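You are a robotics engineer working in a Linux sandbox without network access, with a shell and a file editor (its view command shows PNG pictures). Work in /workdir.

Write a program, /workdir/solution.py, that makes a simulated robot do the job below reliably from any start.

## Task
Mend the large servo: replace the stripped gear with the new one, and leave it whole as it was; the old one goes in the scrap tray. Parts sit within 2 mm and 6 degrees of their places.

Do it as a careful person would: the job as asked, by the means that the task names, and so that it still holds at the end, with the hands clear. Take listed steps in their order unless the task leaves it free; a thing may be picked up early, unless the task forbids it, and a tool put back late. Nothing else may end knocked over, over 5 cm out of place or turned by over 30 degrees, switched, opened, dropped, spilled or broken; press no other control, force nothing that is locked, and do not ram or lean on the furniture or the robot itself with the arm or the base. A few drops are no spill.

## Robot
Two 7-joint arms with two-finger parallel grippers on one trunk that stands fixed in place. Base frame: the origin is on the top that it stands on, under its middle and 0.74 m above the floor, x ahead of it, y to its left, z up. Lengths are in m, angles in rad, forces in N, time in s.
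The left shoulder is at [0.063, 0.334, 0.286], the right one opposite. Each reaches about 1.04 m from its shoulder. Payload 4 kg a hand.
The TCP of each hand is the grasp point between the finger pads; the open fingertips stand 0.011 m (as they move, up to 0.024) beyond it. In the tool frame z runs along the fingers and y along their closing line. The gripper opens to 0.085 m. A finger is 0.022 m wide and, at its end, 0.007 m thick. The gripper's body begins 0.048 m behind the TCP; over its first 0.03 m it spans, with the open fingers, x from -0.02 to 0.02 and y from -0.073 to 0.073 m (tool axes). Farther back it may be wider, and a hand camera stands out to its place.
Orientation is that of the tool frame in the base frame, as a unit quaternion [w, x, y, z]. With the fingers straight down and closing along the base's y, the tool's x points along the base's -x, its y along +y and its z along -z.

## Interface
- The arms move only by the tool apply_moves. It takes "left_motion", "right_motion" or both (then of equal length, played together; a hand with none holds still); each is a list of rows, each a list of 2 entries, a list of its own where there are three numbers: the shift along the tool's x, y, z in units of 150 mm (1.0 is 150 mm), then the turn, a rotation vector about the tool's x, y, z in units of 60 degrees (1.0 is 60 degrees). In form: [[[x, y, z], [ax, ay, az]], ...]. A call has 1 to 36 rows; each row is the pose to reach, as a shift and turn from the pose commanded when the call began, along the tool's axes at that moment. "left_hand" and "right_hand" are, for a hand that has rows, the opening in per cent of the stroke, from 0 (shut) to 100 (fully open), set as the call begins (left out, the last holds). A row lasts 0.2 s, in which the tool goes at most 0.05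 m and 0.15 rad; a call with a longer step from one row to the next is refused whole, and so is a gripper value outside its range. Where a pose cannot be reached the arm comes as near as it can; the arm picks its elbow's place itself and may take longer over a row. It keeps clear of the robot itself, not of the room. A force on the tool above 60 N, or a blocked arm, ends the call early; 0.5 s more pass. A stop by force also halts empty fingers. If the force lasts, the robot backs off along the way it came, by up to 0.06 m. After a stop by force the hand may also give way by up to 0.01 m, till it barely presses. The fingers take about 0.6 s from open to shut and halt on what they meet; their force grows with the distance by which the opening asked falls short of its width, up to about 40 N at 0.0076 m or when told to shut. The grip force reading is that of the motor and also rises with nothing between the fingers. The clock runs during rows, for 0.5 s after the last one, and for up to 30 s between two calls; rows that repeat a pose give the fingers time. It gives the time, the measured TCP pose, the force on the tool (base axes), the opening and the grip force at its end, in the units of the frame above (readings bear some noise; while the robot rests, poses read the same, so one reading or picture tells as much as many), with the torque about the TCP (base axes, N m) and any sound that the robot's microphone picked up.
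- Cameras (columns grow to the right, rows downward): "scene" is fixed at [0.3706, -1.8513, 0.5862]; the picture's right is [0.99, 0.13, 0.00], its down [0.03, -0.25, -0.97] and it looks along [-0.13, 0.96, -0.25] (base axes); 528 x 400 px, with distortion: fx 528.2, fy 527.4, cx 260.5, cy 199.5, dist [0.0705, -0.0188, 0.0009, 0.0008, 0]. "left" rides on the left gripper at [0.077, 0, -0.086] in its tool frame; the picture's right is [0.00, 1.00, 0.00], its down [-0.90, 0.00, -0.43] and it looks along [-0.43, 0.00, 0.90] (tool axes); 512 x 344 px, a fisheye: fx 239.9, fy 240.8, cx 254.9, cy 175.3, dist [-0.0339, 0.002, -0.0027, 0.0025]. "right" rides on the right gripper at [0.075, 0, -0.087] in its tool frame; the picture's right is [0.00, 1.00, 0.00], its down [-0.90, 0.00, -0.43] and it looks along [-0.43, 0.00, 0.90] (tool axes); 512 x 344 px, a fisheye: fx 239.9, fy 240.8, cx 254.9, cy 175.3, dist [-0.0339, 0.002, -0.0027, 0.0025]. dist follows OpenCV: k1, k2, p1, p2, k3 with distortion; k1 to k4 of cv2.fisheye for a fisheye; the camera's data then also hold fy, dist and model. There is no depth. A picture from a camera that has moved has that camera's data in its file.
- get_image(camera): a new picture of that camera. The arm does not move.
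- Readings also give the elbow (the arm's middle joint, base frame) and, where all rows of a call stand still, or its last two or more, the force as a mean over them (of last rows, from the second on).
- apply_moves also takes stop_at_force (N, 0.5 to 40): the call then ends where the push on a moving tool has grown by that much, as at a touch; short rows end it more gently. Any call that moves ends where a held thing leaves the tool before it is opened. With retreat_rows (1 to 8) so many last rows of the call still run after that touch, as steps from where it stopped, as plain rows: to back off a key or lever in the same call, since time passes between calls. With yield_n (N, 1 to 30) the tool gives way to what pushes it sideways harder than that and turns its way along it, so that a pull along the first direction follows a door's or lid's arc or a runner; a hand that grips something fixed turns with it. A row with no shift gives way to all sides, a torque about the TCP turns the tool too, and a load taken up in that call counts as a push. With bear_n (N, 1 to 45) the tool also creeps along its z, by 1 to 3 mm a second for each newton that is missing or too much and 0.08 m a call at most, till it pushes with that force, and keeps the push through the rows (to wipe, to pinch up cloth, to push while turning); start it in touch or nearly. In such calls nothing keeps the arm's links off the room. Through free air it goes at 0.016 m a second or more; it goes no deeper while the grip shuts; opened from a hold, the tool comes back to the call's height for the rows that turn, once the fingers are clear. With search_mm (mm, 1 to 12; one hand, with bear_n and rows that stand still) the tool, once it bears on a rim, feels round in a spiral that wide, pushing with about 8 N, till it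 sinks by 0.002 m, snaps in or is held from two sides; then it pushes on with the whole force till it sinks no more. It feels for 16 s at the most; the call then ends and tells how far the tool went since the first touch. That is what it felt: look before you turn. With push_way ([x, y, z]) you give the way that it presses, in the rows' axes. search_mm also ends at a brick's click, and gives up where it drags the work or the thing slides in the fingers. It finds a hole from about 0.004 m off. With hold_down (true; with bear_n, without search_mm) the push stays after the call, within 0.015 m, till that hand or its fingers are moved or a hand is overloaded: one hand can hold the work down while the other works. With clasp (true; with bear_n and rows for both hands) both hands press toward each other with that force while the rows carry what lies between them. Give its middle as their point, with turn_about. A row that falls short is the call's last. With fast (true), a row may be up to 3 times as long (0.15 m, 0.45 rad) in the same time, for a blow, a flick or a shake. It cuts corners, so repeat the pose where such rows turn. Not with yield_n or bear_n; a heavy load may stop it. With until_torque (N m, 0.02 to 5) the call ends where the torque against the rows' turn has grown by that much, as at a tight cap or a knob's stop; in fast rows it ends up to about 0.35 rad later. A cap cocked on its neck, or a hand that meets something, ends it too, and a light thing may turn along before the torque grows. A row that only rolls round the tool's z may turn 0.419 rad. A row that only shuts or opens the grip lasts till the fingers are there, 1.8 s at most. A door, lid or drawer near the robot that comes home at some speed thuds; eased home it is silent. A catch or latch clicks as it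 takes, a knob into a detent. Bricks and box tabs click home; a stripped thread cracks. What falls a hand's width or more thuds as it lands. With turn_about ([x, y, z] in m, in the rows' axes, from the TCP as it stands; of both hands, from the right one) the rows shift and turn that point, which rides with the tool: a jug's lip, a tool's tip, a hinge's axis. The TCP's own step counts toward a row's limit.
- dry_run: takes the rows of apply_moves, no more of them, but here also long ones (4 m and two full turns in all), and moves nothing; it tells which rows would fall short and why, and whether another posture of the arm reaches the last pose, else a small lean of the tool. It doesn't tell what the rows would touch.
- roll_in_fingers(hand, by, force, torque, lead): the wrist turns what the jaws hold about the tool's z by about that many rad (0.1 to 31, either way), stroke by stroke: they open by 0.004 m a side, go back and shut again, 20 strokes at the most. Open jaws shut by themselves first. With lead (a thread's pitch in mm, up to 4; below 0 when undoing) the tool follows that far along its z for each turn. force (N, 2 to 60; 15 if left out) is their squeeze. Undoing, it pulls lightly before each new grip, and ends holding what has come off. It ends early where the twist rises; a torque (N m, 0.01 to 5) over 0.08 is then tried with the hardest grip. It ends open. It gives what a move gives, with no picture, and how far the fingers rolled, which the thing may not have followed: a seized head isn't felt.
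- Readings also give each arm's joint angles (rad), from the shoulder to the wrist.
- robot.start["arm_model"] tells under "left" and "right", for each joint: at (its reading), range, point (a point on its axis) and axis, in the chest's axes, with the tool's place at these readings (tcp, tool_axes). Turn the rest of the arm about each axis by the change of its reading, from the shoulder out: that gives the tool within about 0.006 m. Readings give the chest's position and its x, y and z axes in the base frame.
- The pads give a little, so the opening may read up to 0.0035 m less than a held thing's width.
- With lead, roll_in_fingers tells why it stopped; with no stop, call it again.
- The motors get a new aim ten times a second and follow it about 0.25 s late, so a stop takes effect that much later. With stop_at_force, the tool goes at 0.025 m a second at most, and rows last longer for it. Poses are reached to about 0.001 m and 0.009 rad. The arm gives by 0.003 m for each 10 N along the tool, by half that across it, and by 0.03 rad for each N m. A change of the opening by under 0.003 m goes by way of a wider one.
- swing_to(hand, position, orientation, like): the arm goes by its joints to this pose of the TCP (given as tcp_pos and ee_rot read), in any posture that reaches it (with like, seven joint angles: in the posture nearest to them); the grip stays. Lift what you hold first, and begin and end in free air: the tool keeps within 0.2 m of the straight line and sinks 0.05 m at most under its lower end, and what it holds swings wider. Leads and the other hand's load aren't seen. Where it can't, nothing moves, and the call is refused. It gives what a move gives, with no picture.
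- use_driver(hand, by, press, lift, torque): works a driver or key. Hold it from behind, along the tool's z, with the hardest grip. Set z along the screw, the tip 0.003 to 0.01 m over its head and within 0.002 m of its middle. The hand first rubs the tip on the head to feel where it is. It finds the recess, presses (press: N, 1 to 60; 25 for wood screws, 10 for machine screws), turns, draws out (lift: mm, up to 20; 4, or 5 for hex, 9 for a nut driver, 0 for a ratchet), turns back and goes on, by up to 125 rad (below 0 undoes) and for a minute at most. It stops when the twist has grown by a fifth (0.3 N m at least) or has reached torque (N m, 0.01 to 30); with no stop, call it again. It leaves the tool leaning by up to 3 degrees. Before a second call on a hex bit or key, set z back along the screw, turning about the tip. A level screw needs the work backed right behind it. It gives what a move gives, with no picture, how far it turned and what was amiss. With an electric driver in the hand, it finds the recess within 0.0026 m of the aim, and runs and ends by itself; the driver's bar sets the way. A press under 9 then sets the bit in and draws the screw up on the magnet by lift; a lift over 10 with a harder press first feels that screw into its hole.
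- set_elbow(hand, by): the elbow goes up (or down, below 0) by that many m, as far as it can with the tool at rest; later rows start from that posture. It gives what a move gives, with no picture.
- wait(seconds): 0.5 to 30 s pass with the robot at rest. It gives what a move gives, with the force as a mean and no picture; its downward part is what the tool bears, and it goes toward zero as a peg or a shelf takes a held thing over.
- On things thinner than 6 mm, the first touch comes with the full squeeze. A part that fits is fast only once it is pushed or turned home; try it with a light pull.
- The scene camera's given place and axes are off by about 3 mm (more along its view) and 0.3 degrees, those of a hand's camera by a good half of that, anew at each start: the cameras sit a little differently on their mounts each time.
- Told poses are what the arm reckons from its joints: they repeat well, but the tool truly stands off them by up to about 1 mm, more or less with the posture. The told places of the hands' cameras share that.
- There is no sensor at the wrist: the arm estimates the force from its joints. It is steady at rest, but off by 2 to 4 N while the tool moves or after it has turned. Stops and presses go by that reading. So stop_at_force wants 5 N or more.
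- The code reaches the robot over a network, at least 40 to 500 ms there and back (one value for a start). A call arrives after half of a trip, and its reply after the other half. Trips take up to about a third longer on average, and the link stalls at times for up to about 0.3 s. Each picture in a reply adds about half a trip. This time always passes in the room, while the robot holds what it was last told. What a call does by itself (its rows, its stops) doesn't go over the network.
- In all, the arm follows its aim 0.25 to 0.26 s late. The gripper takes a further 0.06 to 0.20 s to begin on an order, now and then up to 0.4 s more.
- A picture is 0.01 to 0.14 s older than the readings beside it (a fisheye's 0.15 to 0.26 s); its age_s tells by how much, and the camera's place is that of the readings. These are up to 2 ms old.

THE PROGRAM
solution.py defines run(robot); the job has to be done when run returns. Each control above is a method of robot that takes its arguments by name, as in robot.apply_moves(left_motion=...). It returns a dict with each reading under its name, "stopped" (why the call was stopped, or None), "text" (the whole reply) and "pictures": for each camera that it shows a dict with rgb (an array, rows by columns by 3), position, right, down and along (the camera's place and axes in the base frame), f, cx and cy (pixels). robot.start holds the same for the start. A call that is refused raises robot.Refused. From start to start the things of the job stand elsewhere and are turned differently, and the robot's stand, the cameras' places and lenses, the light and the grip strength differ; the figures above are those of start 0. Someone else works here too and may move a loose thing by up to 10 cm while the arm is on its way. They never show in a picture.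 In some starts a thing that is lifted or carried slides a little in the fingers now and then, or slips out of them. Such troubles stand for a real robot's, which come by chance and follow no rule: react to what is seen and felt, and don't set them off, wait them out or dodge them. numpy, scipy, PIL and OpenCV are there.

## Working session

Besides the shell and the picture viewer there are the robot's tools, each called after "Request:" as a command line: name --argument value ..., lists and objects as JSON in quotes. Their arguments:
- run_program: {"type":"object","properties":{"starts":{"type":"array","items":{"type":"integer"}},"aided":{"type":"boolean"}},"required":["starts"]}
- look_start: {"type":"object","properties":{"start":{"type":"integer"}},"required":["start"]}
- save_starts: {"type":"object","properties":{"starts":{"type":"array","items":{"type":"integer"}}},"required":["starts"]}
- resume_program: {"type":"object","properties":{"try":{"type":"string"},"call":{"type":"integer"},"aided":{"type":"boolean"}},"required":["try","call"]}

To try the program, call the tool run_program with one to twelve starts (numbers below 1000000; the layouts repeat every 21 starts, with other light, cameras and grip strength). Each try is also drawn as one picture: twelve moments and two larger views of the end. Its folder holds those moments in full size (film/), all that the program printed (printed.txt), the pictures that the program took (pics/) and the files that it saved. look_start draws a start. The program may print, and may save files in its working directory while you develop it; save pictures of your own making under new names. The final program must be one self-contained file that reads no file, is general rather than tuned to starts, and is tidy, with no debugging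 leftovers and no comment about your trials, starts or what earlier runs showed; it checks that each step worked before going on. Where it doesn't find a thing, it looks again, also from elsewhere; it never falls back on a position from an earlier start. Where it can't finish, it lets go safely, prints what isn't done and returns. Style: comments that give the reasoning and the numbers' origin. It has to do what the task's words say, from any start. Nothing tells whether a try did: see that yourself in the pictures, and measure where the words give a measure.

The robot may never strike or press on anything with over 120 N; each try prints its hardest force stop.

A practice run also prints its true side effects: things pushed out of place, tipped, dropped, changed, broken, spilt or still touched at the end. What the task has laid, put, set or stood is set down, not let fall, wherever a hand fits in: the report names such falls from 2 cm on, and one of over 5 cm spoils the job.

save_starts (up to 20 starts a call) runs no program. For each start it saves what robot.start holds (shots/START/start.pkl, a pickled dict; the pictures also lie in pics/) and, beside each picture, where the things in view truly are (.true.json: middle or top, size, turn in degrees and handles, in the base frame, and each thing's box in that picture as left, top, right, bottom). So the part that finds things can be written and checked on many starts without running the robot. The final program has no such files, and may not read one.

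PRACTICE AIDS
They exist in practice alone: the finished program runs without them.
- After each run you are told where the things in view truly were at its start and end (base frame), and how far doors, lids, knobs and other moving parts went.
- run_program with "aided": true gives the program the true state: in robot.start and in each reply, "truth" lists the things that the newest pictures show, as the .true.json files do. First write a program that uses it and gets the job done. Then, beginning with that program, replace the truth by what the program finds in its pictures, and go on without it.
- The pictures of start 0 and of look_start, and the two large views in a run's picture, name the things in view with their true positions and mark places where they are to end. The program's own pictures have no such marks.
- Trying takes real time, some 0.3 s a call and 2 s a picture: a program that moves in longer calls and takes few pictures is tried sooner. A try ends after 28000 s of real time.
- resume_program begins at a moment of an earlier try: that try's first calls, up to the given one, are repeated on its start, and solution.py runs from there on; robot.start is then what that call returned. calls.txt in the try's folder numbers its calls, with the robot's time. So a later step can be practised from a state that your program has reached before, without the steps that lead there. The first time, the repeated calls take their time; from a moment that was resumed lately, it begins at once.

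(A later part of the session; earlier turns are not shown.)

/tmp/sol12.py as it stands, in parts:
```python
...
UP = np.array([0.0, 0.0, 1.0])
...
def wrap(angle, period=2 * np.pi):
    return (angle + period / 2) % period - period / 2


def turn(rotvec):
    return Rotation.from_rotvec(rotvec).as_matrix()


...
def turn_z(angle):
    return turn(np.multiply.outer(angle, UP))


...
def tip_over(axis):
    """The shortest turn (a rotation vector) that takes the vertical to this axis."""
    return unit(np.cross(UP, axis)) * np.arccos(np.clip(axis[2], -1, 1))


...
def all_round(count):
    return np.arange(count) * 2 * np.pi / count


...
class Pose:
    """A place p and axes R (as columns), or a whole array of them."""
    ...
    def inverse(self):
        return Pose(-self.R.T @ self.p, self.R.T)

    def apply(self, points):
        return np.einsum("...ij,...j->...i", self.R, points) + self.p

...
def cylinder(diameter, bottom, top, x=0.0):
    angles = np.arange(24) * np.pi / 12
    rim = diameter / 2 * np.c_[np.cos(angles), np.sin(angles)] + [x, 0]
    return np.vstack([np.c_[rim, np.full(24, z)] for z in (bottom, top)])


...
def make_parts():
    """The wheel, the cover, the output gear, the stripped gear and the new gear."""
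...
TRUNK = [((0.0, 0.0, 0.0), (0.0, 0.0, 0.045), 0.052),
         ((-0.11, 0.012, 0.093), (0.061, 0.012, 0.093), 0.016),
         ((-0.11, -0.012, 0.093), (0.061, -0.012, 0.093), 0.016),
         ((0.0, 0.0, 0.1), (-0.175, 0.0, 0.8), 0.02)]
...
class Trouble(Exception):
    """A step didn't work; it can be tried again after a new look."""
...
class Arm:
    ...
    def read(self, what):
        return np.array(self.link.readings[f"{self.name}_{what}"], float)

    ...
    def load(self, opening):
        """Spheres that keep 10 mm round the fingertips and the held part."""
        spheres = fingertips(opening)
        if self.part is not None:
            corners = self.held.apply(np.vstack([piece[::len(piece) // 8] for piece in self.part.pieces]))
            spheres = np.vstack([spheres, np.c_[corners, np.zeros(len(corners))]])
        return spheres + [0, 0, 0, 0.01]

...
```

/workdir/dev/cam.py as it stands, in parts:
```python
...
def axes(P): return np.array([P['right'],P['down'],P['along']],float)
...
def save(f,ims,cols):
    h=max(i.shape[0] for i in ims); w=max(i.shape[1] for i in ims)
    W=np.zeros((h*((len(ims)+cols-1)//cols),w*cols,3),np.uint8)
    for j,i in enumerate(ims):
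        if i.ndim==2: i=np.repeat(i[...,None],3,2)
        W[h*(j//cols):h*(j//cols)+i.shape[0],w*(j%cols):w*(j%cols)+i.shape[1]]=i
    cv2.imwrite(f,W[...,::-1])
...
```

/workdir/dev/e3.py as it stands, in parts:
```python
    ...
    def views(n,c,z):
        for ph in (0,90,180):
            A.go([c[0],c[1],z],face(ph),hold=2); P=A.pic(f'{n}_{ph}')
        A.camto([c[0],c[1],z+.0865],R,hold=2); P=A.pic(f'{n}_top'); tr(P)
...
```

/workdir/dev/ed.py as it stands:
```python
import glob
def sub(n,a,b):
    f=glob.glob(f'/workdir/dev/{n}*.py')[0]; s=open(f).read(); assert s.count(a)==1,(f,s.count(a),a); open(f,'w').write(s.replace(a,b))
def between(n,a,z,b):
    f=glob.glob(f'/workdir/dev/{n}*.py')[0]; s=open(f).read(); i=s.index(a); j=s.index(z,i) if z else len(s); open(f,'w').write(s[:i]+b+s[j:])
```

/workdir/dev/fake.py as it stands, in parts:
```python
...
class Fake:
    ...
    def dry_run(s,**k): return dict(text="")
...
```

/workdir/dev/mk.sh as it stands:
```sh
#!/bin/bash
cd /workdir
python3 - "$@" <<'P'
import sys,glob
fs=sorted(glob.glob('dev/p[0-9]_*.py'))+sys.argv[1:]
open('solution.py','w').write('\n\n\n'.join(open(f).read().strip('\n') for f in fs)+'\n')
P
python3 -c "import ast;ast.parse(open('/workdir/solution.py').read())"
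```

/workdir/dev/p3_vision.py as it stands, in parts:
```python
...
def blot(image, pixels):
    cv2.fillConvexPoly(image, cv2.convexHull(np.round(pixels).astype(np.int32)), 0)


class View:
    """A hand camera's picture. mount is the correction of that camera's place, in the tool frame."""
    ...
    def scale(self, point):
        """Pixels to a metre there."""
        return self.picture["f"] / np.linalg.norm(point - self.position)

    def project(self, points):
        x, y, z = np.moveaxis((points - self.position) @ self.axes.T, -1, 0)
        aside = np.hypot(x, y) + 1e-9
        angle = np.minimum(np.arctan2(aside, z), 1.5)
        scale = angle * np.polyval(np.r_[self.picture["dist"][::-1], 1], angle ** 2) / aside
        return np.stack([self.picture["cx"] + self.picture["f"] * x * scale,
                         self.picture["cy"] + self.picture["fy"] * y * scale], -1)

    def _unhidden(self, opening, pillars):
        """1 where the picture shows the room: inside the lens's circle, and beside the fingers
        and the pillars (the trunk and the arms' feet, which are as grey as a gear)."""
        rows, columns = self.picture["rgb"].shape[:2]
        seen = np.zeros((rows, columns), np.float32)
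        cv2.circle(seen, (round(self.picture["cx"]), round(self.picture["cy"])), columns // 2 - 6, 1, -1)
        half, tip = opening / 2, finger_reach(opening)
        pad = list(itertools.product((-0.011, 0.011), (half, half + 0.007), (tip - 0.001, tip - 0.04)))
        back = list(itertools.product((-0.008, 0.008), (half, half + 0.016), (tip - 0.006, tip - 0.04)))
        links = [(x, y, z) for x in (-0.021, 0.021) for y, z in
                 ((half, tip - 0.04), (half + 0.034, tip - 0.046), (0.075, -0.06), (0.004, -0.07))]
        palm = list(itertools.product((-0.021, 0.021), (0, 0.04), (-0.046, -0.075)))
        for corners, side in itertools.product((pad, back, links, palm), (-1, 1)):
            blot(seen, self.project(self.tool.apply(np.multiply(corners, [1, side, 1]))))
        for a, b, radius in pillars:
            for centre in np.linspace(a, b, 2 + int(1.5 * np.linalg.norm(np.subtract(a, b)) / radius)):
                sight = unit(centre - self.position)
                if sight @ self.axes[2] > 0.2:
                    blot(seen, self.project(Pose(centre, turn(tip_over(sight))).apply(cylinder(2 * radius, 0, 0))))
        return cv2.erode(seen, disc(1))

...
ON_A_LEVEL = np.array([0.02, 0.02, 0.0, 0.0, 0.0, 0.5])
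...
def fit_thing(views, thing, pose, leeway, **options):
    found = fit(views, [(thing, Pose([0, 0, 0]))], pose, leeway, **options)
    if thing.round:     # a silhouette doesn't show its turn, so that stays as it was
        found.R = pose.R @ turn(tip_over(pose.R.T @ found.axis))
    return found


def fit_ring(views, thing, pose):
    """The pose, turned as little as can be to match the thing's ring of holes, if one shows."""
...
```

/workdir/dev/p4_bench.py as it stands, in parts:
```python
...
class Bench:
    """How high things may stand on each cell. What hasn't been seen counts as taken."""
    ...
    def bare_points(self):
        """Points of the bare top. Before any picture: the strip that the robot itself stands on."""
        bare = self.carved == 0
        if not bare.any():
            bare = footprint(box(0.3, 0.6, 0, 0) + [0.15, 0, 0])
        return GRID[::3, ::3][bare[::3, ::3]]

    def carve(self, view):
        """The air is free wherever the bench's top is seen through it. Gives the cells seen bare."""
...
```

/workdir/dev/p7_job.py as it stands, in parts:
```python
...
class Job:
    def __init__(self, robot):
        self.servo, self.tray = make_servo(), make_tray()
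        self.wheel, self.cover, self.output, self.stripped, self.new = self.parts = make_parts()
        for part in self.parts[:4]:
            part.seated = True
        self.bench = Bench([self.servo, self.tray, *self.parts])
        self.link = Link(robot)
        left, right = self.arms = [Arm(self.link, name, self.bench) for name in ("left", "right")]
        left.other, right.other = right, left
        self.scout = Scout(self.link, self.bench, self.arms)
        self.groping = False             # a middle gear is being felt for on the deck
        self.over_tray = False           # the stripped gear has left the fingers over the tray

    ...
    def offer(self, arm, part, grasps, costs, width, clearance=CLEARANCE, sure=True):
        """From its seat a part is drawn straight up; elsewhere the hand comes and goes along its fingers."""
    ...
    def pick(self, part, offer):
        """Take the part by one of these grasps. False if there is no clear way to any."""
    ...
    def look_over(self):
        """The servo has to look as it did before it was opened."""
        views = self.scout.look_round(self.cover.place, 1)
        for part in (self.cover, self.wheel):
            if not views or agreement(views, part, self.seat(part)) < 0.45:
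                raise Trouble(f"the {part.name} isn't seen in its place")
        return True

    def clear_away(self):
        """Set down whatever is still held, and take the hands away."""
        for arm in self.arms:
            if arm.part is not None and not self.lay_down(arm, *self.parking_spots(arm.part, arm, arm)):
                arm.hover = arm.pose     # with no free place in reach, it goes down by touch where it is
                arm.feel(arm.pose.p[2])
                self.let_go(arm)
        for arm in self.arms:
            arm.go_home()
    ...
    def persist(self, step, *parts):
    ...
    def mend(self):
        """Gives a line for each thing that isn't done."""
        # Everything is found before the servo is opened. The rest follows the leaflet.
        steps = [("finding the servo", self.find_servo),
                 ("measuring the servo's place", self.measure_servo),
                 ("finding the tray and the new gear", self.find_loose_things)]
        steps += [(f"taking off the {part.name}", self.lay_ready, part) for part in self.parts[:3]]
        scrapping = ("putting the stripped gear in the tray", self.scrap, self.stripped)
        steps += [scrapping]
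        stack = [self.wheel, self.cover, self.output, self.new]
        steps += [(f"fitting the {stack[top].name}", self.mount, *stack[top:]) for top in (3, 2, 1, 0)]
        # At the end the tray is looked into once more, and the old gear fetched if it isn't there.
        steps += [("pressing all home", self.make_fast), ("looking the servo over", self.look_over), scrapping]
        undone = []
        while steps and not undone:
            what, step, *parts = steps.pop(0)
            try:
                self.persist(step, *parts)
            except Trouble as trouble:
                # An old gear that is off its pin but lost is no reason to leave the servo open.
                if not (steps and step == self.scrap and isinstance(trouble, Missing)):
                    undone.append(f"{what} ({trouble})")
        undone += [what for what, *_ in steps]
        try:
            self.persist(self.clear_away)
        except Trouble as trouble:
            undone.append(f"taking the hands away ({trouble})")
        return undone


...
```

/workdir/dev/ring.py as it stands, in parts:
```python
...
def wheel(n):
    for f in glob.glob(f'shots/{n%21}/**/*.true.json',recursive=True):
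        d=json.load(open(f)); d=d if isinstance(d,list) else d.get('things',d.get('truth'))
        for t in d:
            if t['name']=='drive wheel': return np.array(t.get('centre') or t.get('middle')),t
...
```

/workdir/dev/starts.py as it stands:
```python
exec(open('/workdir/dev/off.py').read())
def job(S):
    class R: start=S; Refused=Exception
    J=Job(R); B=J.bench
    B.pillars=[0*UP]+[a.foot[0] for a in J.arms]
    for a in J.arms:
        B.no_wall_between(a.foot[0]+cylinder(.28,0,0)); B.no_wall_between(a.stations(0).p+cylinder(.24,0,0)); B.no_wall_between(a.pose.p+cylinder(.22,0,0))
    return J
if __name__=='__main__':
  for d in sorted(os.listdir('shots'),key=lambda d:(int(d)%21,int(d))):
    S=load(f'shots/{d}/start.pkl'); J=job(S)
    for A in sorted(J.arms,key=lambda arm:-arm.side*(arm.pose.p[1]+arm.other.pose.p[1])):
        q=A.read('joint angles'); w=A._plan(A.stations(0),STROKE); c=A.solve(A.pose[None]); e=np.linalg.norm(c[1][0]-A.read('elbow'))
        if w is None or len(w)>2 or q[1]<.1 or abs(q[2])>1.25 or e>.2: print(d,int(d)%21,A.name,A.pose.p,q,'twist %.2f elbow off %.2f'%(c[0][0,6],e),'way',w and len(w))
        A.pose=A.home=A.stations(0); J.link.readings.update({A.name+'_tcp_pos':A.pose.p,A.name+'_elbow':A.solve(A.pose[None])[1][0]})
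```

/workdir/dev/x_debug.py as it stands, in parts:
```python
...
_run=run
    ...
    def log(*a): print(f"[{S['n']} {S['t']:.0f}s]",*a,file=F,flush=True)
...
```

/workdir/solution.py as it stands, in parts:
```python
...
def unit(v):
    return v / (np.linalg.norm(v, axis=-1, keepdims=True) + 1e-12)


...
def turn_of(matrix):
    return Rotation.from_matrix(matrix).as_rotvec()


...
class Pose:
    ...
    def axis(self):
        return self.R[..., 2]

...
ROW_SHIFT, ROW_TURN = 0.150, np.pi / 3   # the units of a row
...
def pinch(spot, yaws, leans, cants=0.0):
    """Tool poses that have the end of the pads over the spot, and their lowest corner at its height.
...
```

View /tmp/a.png

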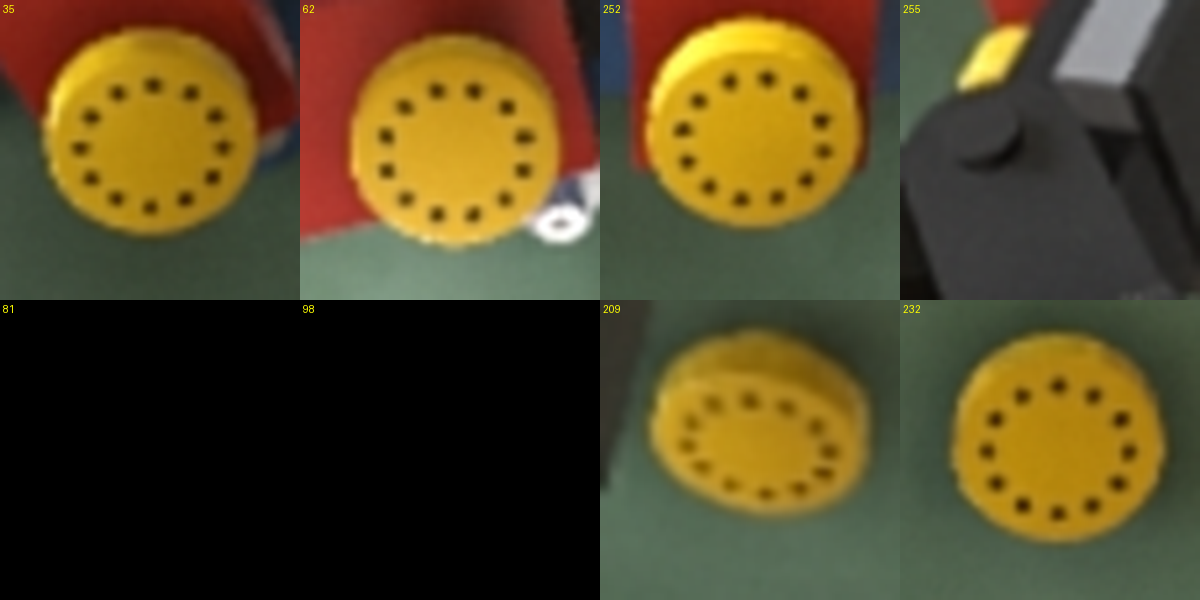

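```bash
cd /workdir && cat > dev/ring3.py <<'E'
import sys,glob; sys.argv=['x','x']
exec(open('/workdir/dev/tight.py').read())
from multiprocessing import Pool
def one(f):
    V=load(f); out=[]; wheel=make_parts()[0]; wheel.seated=True; B=Bench([]); first=None
    for k,P in enumerate(V):
        po=P.get('poses') or {}; tr={t['name']:t for t in P.get('truth') or []}; t=tr.get('drive wheel')
        if t and first is None: first=t['yaw']
        near='drive wheel' in po and po['drive wheel'][0][2]>.07 and np.linalg.norm(P['tcp']-po['drive wheel'][0])<0.13 and k>24 and t
        if k<6 or near:
            v=View(P,Pose(P['tcp'],P['R']),P['w'],P['mount'],B.bare_points(),TRUNK)
            if k<6: B.carve(v); continue
            seat=Pose(*po['drive wheel'])
            if np.hypot(*v.tool.inverse().apply(seat.p)[:2])>.03: continue
            a=fit_ring([v],wheel,seat); b=fit_ring([v],wheel,fit_thing([v],wheel,seat,ON_A_LEVEL,reach=.004))
            out.append((np.degrees(wrap(a.yaw-seat.yaw)),np.degrees(wrap(b.yaw-seat.yaw)),(t['yaw']-first+15)%30-15,a is seat,f.split('/')[3]))
    return out
with Pool(4) as p: R=sum([one(f) for f in sorted(glob.glob('/workdir/runs/04[2-9]*/views.pkl'))],[])
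r=np.array([x[:4] for x in R],float); print(len(r),'unread',r[:,3].sum())
for c in (0,1): e=r[:,c]-r[:,2]; print('rms %.2f max %.2f'%(np.sqrt((e**2).mean()),abs(e).max()))
print([(round(x[0],1),round(x[1],1),x[2],x[4]) for x in R if abs(x[0])>2 or abs(x[2])>2])
E
time python3 dev/ring3.py; grep -n "def wrap" -A3 dev/p1*.py
```

```text
26 unread 0.0
rms 0.35 max 0.67
rms 0.34 max 0.75
[(np.float64(3.5), np.float64(3.5), 3.0, '042_start7006'), (np.float64(-2.4), np.float64(-2.3), -3.0, '045_start7025'), (np.float64(-4.0), np.float64(-4.0), -4.0, '046_start7037')]
36:def wrap(angle, period=2 * np.pi):
37-    return (angle + period / 2) % period - period / 2
38-
39-
real	0m27.538s
user	0m23.931s
sys	0m3.285s
```

```bash
cd /workdir && python3 - <<'E'
exec(open('dev/ed.py').read())
sub('p7','''                raise Trouble(f"the {part.name} isn't seen in its place")
        return True

    def clear_away''','''                raise Trouble(f"the {part.name} isn't seen in its place")
        # The wheel can twist in the fingers. Its holes tell that to within a degree, and 6 are allowed.
        seat = self.seat(self.wheel)
        self.wheel.pose = fit_ring(views, self.wheel, seat)
        if abs(wrap(self.wheel.pose.yaw - seat.yaw)) < np.radians(4.5):
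            return True
        self.persist(self.mount, *self.stack)        # which first takes it off and sets it down
        self.persist(self.make_fast)
        return False

    def clear_away''')
sub('p7','''        stack = [self.wheel, self.cover, self.output, self.new]
        steps += [(f"fitting the {stack[top].name}", self.mount, *stack[top:]) for top in (3, 2, 1, 0)]
''','''        steps += [(f"fitting the {self.stack[top].name}", self.mount, *self.stack[top:]) for top in (3, 2, 1, 0)]
''')
sub('p7','''        for part in self.parts[:4]:
            part.seated = True
''','''        self.stack = [self.wheel, self.cover, self.output, self.new]     # in the mended servo, from the top down
        for part in self.parts[:4]:
            part.seated = True
''')
E
cat > dev/x_twist.py <<'E'
def _test(robot):
    # test build only: the first time, the wheel is put on turned
    rng=np.random.default_rng(int(robot.start['pictures']['left']['rgb'].sum()))
    St=dict(todo=1); pick=Job.pick
    def p(s,part,offer):
        r=pick(s,part,offer)
        if r and part.ring and St['todo'] and _sys._getframe(1).f_code.co_name=='mount':
            St['todo']-=1; a=rng.choice([-1,1])*rng.uniform(.12,.36); log('DROP twist',np.degrees(a))
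            offer.arm.held=offer.arm.held*Pose(0*UP,turn_z(a))
        return r
    Job.pick=p
    _run(robot)
E
bash dev/mk.sh dev/x_debug.py dev/x_twist.py
```

```text
(no output)
```

Request:
run_program --starts '[7098,7100,7103,7106,7109,7114]' --aided true

```text
start 7098: the program ran to its end; ended at 548 s after 291 calls; force stops 0; side effects: none; picture: runs/051_start7098/film.png
truly, at the start (base frame, m): new gear middle [0.071, -0.227, 0.012], turned 65.0 degrees; gear cover middle [0.123, -0.23, 0.062], turned 90.0 degrees; drive wheel middle [0.123, -0.214, 0.086], turned 90.0 degrees; scrap top [0.262, -0.112, 0.004], turned 114.0 degrees; gear holder middle [0.214, -0.41, 0.011], turned 84.0 degrees; puzzle piece middle [0.223, -0.621, 0.009], turned 3.0 degrees; scrap tray middle [0.262, -0.112, 0.012], turned 114.0 degrees; puzzle piece middle [0.223, -0.718, 0.009], turned 179.0 degrees
truly, at the end (base frame, m): gear cover middle [0.123, -0.23, 0.062], turned 90.0 degrees; drive wheel middle [0.123, -0.215, 0.086], turned 91.0 degrees; stripped gear middle [0.262, -0.113, 0.012], turned 60.0 degrees; scrap top [0.262, -0.112, 0.004], turned 114.0 degrees; puzzle piece middle [0.223, -0.718, 0.009], turned 179.0 degrees; puzzle piece middle [0.083, -0.718, 0.009], turned -1.0 degrees; puzzle piece middle [0.223, -0.621, 0.009], turned 3.0 degrees; small dish middle [0.073, -0.62, 0.011], turned 90.0 degrees; puzzle piece middle [0.223, -0.815, 0.009], turned 87.0 degrees; puzzle piece middle [0.083, -0.815, 0.009], turned 92.0 degrees; gear holder middle [0.214, -0.41, 0.011], turned 84.0 degrees
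The servo is mended, and the stripped gear lies in the scrap tray.

start 7100: the program ran to its end; ended at 441 s after 294 calls; force stops 0; side effects: none; picture: runs/051_start7100/film.png
truly, at the start (base frame, m): new gear middle [0.266, 0.554, 0.008], turned -84.0 degrees; gear cover middle [0.173, 0.52, 0.062], turned 90.0 degrees; drive wheel middle [0.173, 0.536, 0.086], turned 90.0 degrees; scrap top [0.093, 0.598, 0.004], turned 62.0 degrees; puzzle piece middle [0.273, 0.032, 0.009], turned 179.0 degrees; puzzle piece middle [0.273, 0.129, 0.009], turned 3.0 degrees; trackball ball middle [0.099, 0.749, 0.025], turned 16.0 degrees; puzzle piece middle [0.273, -0.065, 0.009], turned 87.0 degrees; scrap tray middle [0.093, 0.598, 0.012], turned 62.0 degrees; small dish middle [0.099, 0.749, 0.011], turned 113.0 degrees; puzzle piece middle [0.133, 0.032, 0.009], turned -1.0 degrees; small dish middle [0.123, 0.13, 0.011], turned 90.0 degrees; puzzle piece middle [0.133, -0.065, 0.009], turned 92.0 degrees; gear holder middle [0.22, 0.323, 0.011], turned 117.0 degrees; leaflet middle [-0.119, 0.442, 0.133], turned 84.0 degrees
truly, at the end (base frame, m): gear cover middle [0.173, 0.52, 0.062], turned 90.0 degrees; drive wheel middle [0.173, 0.536, 0.086], turned 90.0 degrees; stripped gear middle [0.094, 0.598, 0.012], turned 30.0 degrees; scrap top [0.093, 0.598, 0.004], turned 62.0 degrees; trackball ball middle [0.099, 0.749, 0.025], turned 16.0 degrees; small dish middle [0.099, 0.749, 0.011], turned 113.0 degrees; scrap tray middle [0.093, 0.598, 0.012], turned 62.0 degrees; leaflet middle [-0.119, 0.442, 0.133], turned 84.0 degrees; puzzle piece middle [0.273, -0.065, 0.009], turned 87.0 degrees
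Trying again: the output gear slipped out of the fingers.
The servo is mended, and the stripped gear lies in the scrap tray.

start 7103: the program ran to its end; ended at 501 s after 282 calls; force stops 0; side effects: none; picture: runs/051_start7103/film.png
truly, at the start (base frame, m): new gear middle [0.217, 0.014, 0.008], turned 166.0 degrees; gear cover middle [0.127, 0.03, 0.062], turned -90.0 degrees; drive wheel middle [0.127, 0.014, 0.086], turned -90.0 degrees; scrap top [0.099, -0.204, 0.004], turned -54.0 degrees; leaflet middle [0.429, 0.069, 0.133], turned -95.0 degrees; position card middle [0.416, -0.435, 0.124], turned -90.0 degrees; trackball ball middle [0.26, -0.085, 0.025], turned -173.0 degrees; small dish middle [0.26, -0.085, 0.011], turned -76.0 degrees; small dish middle [0.177, 0.42, 0.011], turned -90.0 degrees
truly, at the end (base frame, m): new gear middle [0.127, 0.033, 0.06], turned 151.0 degrees; gear cover middle [0.127, 0.03, 0.062], turned -90.0 degrees; drive wheel middle [0.127, 0.015, 0.086], turned -89.0 degrees; stripped gear middle [0.099, -0.204, 0.012], turned 30.0 degrees; scrap top [0.099, -0.204, 0.004], turned -54.0 degrees; position card middle [0.416, -0.435, 0.124], turned -90.0 degrees; puzzle piece middle [0.167, 0.615, 0.009], turned -88.0 degrees; puzzle piece middle [0.027, 0.615, 0.009], turned -93.0 degrees; puzzle piece middle [0.027, 0.518, 0.009], turned -1.0 degrees; small dish middle [0.177, 0.42, 0.011], turned -90.0 degrees; puzzle piece middle [0.027, 0.421, 0.009], turned -177.0 degrees
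Trying again: the gear cover is no longer where it was.
The servo is mended, and the stripped gear lies in the scrap tray.

start 7106: the program ran to its end; ended at 395 s after 251 calls; force stops 0; side effects: none; picture: runs/051_start7106/film.png
truly, at the start (base frame, m): new gear middle [0.204, 0.071, 0.008], turned -47.0 degrees; gear cover middle [0.127, 0.03, 0.062], turned -90.0 degrees; drive wheel middle [0.127, 0.014, 0.086], turned -90.0 degrees; scrap top [0.11, -0.124, 0.004], turned -65.0 degrees; leaflet middle [0.446, 0.055, 0.133], turned -92.0 degrees; trackball ball middle [0.281, -0.053, 0.025], turned 150.0 degrees; small dish middle [0.281, -0.053, 0.011], turned -113.0 degrees; position card middle [0.416, -0.435, 0.124], turned -90.0 degrees; scrap tray middle [0.11, -0.124, 0.012], turned -65.0 degrees
truly, at the end (base frame, m): new gear middle [0.127, 0.033, 0.06], turned 43.0 degrees; gear cover middle [0.127, 0.03, 0.062], turned -91.0 degrees; drive wheel middle [0.127, 0.014, 0.086], turned -91.0 degrees; stripped gear middle [0.11, -0.123, 0.012], turned -119.0 degrees; scrap top [0.11, -0.124, 0.004], turned -65.0 degrees; position card middle [0.416, -0.435, 0.124], turned -90.0 degrees; puzzle piece middle [0.167, 0.615, 0.009], turned -88.0 degrees; puzzle piece middle [0.027, 0.615, 0.009], turned -93.0 degrees; puzzle piece middle [0.167, 0.518, 0.009], turned 179.0 degrees; puzzle piece middle [0.027, 0.518, 0.009], turned -1.0 degrees; small dish middle [0.177, 0.42, 0.011], turned -90.0 degrees; puzzle piece middle [0.027, 0.421, 0.009], turned -177.0 degrees
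Trying again: the gear cover slipped out of the fingers.
Trying again: the drive wheel slipped out of the fingers.
The servo is mended, and the stripped gear lies in the scrap tray.

start 7109: the program ran to its end; ended at 411 s after 260 calls; force stops 0; side effects: none; picture: runs/051_start7109/film.png
truly, at the start (base frame, m): new gear middle [0.124, 0.007, 0.011], turned 0.0 degrees; gear cover middle [0.177, 0.03, 0.062], turned -90.0 degrees; drive wheel middle [0.177, 0.014, 0.086], turned -90.0 degrees; scrap top [0.274, 0.076, 0.004], turned -76.0 degrees; leaflet middle [0.449, 0.009, 0.133], turned -89.0 degrees; trackball ball middle [0.24, -0.149, 0.025], turned -177.0 degrees; small dish middle [0.24, -0.149, 0.011], turned -80.0 degrees; scrap tray middle [0.274, 0.076, 0.012], turned -76.0 degrees; small dish middle [0.227, 0.42, 0.011], turned -90.0 degrees; position card middle [0.466, -0.435, 0.124], turned -90.0 degrees
truly, at the end (base frame, m): gear cover middle [0.177, 0.03, 0.062], turned -90.0 degrees; drive wheel middle [0.177, 0.015, 0.086], turned -90.0 degrees; stripped gear middle [0.273, 0.076, 0.012], turned -120.0 degrees; scrap top [0.274, 0.076, 0.004], turned -76.0 degrees; position card middle [0.466, -0.435, 0.124], turned -90.0 degrees; puzzle piece middle [0.217, 0.615, 0.009], turned -88.0 degrees; puzzle piece middle [0.077, 0.615, 0.009], turned -93.0 degrees; puzzle piece middle [0.217, 0.518, 0.009], turned 179.0 degrees; puzzle piece middle [0.077, 0.518, 0.009], turned -1.0 degrees; puzzle piece middle [0.077, 0.421, 0.009], turned -177.0 degrees; small dish middle [0.227, 0.42, 0.011], turned -90.0 degrees
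Trying again: the fingers shut to 0.0 mm, which isn't the new gear.
The servo is mended, and the stripped gear lies in the scrap tray.

start 7114: the program ran to its end; ended at 410 s after 245 calls; force stops 0; side effects: none; picture: runs/051_start7114/film.png
truly, at the start (base frame, m): new gear middle [0.167, 0.16, 0.008], turned 30.0 degrees; gear cover middle [0.127, 0.03, 0.062], turned -90.0 degrees; drive wheel middle [0.127, 0.014, 0.086], turned -90.0 degrees; scrap top [0.122, -0.209, 0.004], turned -81.0 degrees; leaflet middle [0.424, 0.043, 0.133], turned -85.0 degrees; trackball ball middle [0.25, -0.225, 0.025], turned -173.0 degrees; small dish middle [0.25, -0.225, 0.011], turned -77.0 degrees; position card middle [0.416, -0.435, 0.124], turned -90.0 degrees; scrap tray middle [0.122, -0.209, 0.012], turned -81.0 degrees; small dish middle [0.177, 0.42, 0.011], turned -90.0 degrees
truly, at the end (base frame, m): output gear middle [0.127, 0.015, 0.069], turned -99.0 degrees; gear cover middle [0.127, 0.03, 0.062], turned -90.0 degrees; drive wheel middle [0.127, 0.015, 0.086], turned -90.0 degrees; stripped gear middle [0.124, -0.207, 0.012], turned 30.0 degrees; scrap top [0.122, -0.209, 0.004], turned -81.0 degrees; position card middle [0.416, -0.435, 0.124], turned -90.0 degrees; puzzle piece middle [0.167, 0.615, 0.009], turned -88.0 degrees; puzzle piece middle [0.027, 0.615, 0.009], turned -93.0 degrees; puzzle piece middle [0.167, 0.518, 0.009], turned 179.0 degrees; puzzle piece middle [0.027, 0.518, 0.009], turned -1.0 degrees; small dish middle [0.177, 0.42, 0.011], turned -90.0 degrees; puzzle piece middle [0.027, 0.421, 0.009], turned -177.0 degrees; trackball ball middle [0.25, -0.225, 0.025], turned -173.0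 degrees; small dish middle [0.25, -0.225, 0.011], turned -77.0 degrees
The servo is mended, and the stripped gear lies in the scrap tray.
```

```bash
cd /workdir && bash dev/mk.sh && cp solution.py keep/v13.py && mkdir -p keep/v13_src && cp dev/p[0-9]_*.py keep/v13_src/ && cat > dev/x_foot.py <<'E'
def run(robot):
    S=robot.start
    now=Pose(S['right_tcp_pos'],Rotation.from_quat(np.roll(S['right_ee_rot'],-1)).as_matrix())
    g=np.array([.085,.297,.001]); u=unit(np.array([.022,-.037,0])); yaw=np.arctan2(u[1],u[0])
    for y,lean in ((yaw+np.pi,.6),(yaw+np.pi,1.0),(yaw,-.4),(yaw,-.7)):
        for off in (0,.006,.012,.02,.03):
            T=pinch(g+off*u,np.array([y]),np.array([lean]))[0]; st=now.inverse()*T
            r=robot.dry_run(right_motion=[[(st.p/ROW_SHIFT).tolist(),(turn_of(st.R)/ROW_TURN).tolist()]])
            print(f'{lean} {off} in {T.axis@-u:.2f}',r['text'].replace('\n',' ')[24:150])
E
bash dev/mk.sh dev/x_foot.py
```

```text
(no output)
```

Request:
resume_program --try "runs/050_start6385" --call 125

```text
start 6385: the program ran to its end; ended at 205 s after 20 calls; force stops 0; side effects: none; picture: runs/052_start6385/film.png
truly, at the start (base frame, m): new gear middle [0.161, 0.321, 0.008], turned 45.0 degrees; gear cover middle [0.177, 0.03, 0.062], turned -90.0 degrees; drive wheel middle [0.177, 0.014, 0.086], turned -90.0 degrees; scrap top [0.275, -0.013, 0.004], turned 92.0 degrees; leaflet middle [0.504, 0.001, 0.133], turned -94.0 degrees; scrap tray middle [0.275, -0.013, 0.012], turned 92.0 degrees; trackball ball middle [0.238, -0.247, 0.025], turned 179.0 degrees; small dish middle [0.238, -0.247, 0.011], turned -84.0 degrees; gear holder middle [0.121, 0.147, 0.011], turned -121.0 degrees; small dish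 middle [0.227, 0.42, 0.011], turned -90.0 degrees
truly, at the end (base frame, m): new gear middle [0.085, 0.297, 0.008], turned 43.0 degrees; output gear middle [0.179, -0.101, 0.017], turned -90.0 degrees; gear cover middle [0.28, 0.199, 0.013], turned -90.0 degrees; drive wheel middle [0.279, 0.099, 0.008], turned -120.0 degrees; stripped gear middle [0.273, -0.013, 0.012], turned -150.0 degrees; scrap top [0.275, -0.013, 0.004], turned 92.0 degrees; small dish middle [0.227, 0.42, 0.011], turned -90.0 degrees; puzzle piece middle [0.077, 0.421, 0.009], turned -177.0 degrees; gear holder middle [0.121, 0.147, 0.011], turned -121.0 degrees; puzzle piece middle [0.217, 0.518, 0.009], turned 179.0 degrees; puzzle piece middle [0.077, 0.518, 0.009], turned -1.0 degrees; puzzle piece middle [0.217, 0.615, 0.009], turned -88.0 degrees; puzzle piece middle [0.077, 0.615, 0.009], turned -93.0 degrees; scrap tray middle [0.275, -0.013, 0.012], turned 92.0 degrees
0.6 0 in 0.56 ort: row 1 (row 1: the arm would meet the robot's body; short by 0.115 m and 1.588 rad; no clear posture reaches the last pose
0.6 0.006 in 0.56 ort: row 1 (row 1: the arm would meet the robot's body; short by 0.114 m and 1.588 rad; no clear posture reaches the last pose
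0.6 0.012 in 0.56 ort: row 1 (row 1: the arm would meet the robot's body; short by 0.114 m and 1.588 rad; no clear posture reaches the last pose
0.6 0.02 in 0.56 ort: row 1 (row 1: the arm would meet the robot's body; short by 0.113 m and 1.588 rad; no clear posture reaches the last pose
0.6 0.03 in 0.56 ort: row 1 (row 1: the arm would meet the robot's body; short by 0.114 m and 1.588 rad; no clear posture reaches the last pose
1.0 0 in 0.84 ort: row 1 (row 1: the arm would meet the robot's body; short by 0.118 m and 1.693 rad; another posture of the arm reaches the
1.0 0.006 in 0.84 ort: row 1 (row 1: the arm would meet the robot's body; short by 0.117 m and 1.693 rad; another posture of the arm reaches the
1.0 0.012 in 0.84 ort: row 1 (row 1: the arm would meet the robot's body; short by 0.117 m and 1.693 rad; another posture of the arm reaches the
1.0 0.02 in 0.84 ort: row 1 (row 1: the arm would meet the robot's body; short by 0.116 m and 1.676 rad; another posture of the arm reaches the
1.0 0.03 in 0.84 ort: row 1 (row 1: the arm would meet the robot's body; short by 0.116 m and 1.676 rad; another posture of the arm reaches the
-0.4 0 in 0.39 ort: row 1 (row 1: the arm would meet the robot's body; short by 0.092 m and 0.611 rad; no clear posture reaches the last pose
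-0.4 0.006 in 0.39 ort: row 1 (row 1: the arm would meet the robot's body; short by 0.086 m and 0.576 rad; no clear posture reaches the last pose
-0.4 0.012 in 0.39 ort: row 1 (row 1: the arm would meet the robot's body; short by 0.08 m and 0.541 rad; no clear posture reaches the last pose 
-0.4 0.02 in 0.39 ort: row 1 (row 1: the arm would meet the robot's body; short by 0.066 m and 0.436 rad; no clear posture reaches the last pose
-0.4 0.03 in 0.39 
-0.7 0 in 0.64 ort: row 1 (row 1: the arm would meet the robot's body; short by 0.036 m and 0.262 rad; another posture of the arm reaches the
-0.7 0.006 in 0.64 
-0.7 0.012 in 0.64 
-0.7 0.02 in 0.64 
-0.7 0.03 in 0.64
```

```bash
cd /workdir && bash dev/mk.sh && cat > dev/foot.py <<'E'
import sys,glob,json; A=sys.argv[1:]; sys.argv=['x','x']
exec(open('/workdir/dev/tight.py').read())
from PIL import Image
def pic(run,n):
    f=glob.glob(f'/workdir/runs/{run}/pics/{n:03d}_*.png')[0]; c=json.load(open(f[:-3]+'json'))
    P={k:(np.array(v) if isinstance(v,list) else v) for k,v in c.items()}; P['rgb']=np.array(Image.open(f).convert('RGB'))
    X=unit(-.43*P['along']-.9*P['down']); Z=unit(.9*P['along']-.43*P['down'])
    return P,Pose(P['position']-.076*X+.087*Z,np.c_[X,np.cross(Z,X),Z])
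if A:
    J=job(load('/workdir/shots/1/start.pkl')); B=J.bench; feet=[a.foot for a in J.arms]; print(feet[0][0]); ims=[]
    for n in (7,8,13,19): P,T=pic('050_start6385',n); B.carve(View(P,T,.085,np.zeros(3),B.bare_points(),TRUNK+feet))
    for n in (52,63,152,172,226,240,260,269):
        P,T=pic('050_start6385',n); v=View(P,T,.085,np.zeros(3),B.bare_points(),TRUNK+feet)
        c=v.project(np.array([[.085,.31,.005]]))[0]; k=v.scale(np.array([.085,.3,0]))*.06; s=150/k
        M=np.array([[s,0,150-s*c[0]],[0,s,150-s*c[1]]]); w=lambda a: cv2.warpAffine(a,M,(300,300))
        im=w(P['rgb']); im[...,2]=np.where(w(v.seen)<.5,np.minimum(im[...,2].astype(int)+50,255),im[...,2])
        for q in v.project(feet[0][0]+turn_z(all_round(72))@[.046,0,0]): cv2.circle(im,tuple(np.round(M@np.r_[q,1]).astype(int).tolist()),1,(255,0,0),-1)
        ims.append(im)
    save('/tmp/a.png',ims,4)
E
python3 dev/foot.py 1
```

```text
[0.06 0.33 0.  ]
```

View /tmp/a.png

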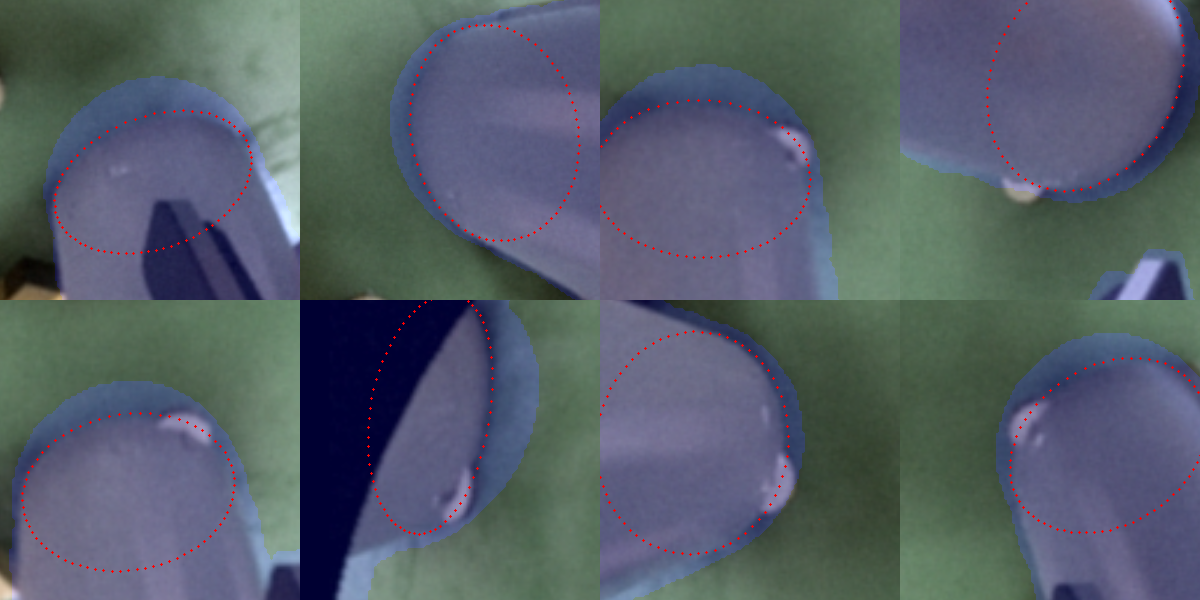

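```bash
cd /workdir && python3 - <<'E'
exec(open('dev/ed.py').read())
sub('p3','''                if sight @ self.axes[2] > 0.2:
                    blot(seen, self.project(Pose(centre, turn(tip_over(sight))).apply(cylinder(2 * radius, 0, 0))))
''','''                facing = sight if centre[2] > 0 else UP      # on the bench it ends flat
                if sight @ self.axes[2] > 0.2:
                    blot(seen, self.project(Pose(centre, turn(tip_over(facing))).apply(cylinder(2 * radius, 0, 0))))
''')
E
bash dev/mk.sh; grep -n "def tip_over" -A6 dev/p1*.py; cat > /tmp/t.py <<'E'
import sys; sys.argv=['x']
exec(open('/workdir/dev/foot.py').read())
J=job(load('/workdir/shots/1/start.pkl')); B=J.bench; feet=[a.foot for a in J.arms]; ims=[]
for n in (7,8,13,19): P,T=pic('050_start6385',n); B.carve(View(P,T,.085,np.zeros(3),B.bare_points(),TRUNK+feet))
F,K=[.075,.32,.005],[.01,0,.01]
for r,n,p in (('6385',52,F),('6385',152,F),('6385',240,F),('6385',13,F),('6395',50,K),('6395',55,K),('6395',159,K),('6395',19,K)):
    P,T=pic('050_start'+r,n); v=View(P,T,.085,np.zeros(3),B.bare_points(),TRUNK+feet)
    c=v.project(np.array([p]))[0]; k=v.scale(np.array(p))*.085; s=125/k
    M=np.array([[s,0,125-s*c[0]],[0,s,125-s*c[1]]]); w=lambda a: cv2.warpAffine(a,M,(250,250))
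    im=w(P['rgb']); im[...,2]=np.where(w(v.seen)<.5,np.minimum(im[...,2].astype(int)+50,255),im[...,2]); ims.append(im)
save('/tmp/a.png',ims,4)
E
python3 /tmp/t.py
```

```text
56:def tip_over(axis):
57-    """The shortest turn (a rotation vector) that takes the vertical to this axis."""
58-    return unit(np.cross(UP, axis)) * np.arccos(np.clip(axis[2], -1, 1))
59-
60-
61-def tool_down(yaw, lean=0.0):
62-    """Tool axes with the fingers down and the camera on the side that yaw names.
```

View /tmp/a.png

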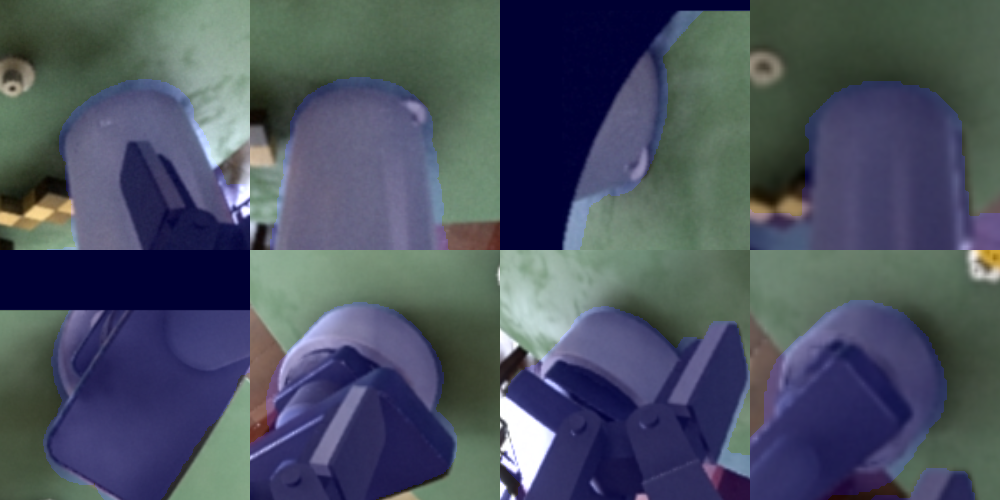

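```bash
cd /workdir && bash dev/mk.sh && awk 'length>120{print FILENAME": "FNR": "length}' solution.py; grep -c "facing = sight" solution.py; cp solution.py keep/v13.py && cp dev/p[0-9]_*.py keep/v13_src/; md5sum solution.py; grep -n "open(\|pickle\|truth\|_test" solution.py; grep -c "^def run" solution.py; python3 dev/fake.py $(seq 0 20) 2>&1 | awk '{print $1,$2}' | tr '\n' ' '; md5sum solution.py
```

```text
1
fff5183d5c88717d718246fe7a225cfe  solution.py
1
0(0) OK 1(1) OK 2(2) OK 3(3) OK 4(4) OK 5(5) OK 6(6) OK 7(7) OK 8(8) OK 9(9) OK 10(10) OK 11(11) OK 12(12) OK 13(13) OK 14(14) OK 15(15) OK 16(16) OK 17(17) OK 18(18) OK 19(19) OK 20(20) OK fff5183d5c88717d718246fe7a225cfe  solution.py
```

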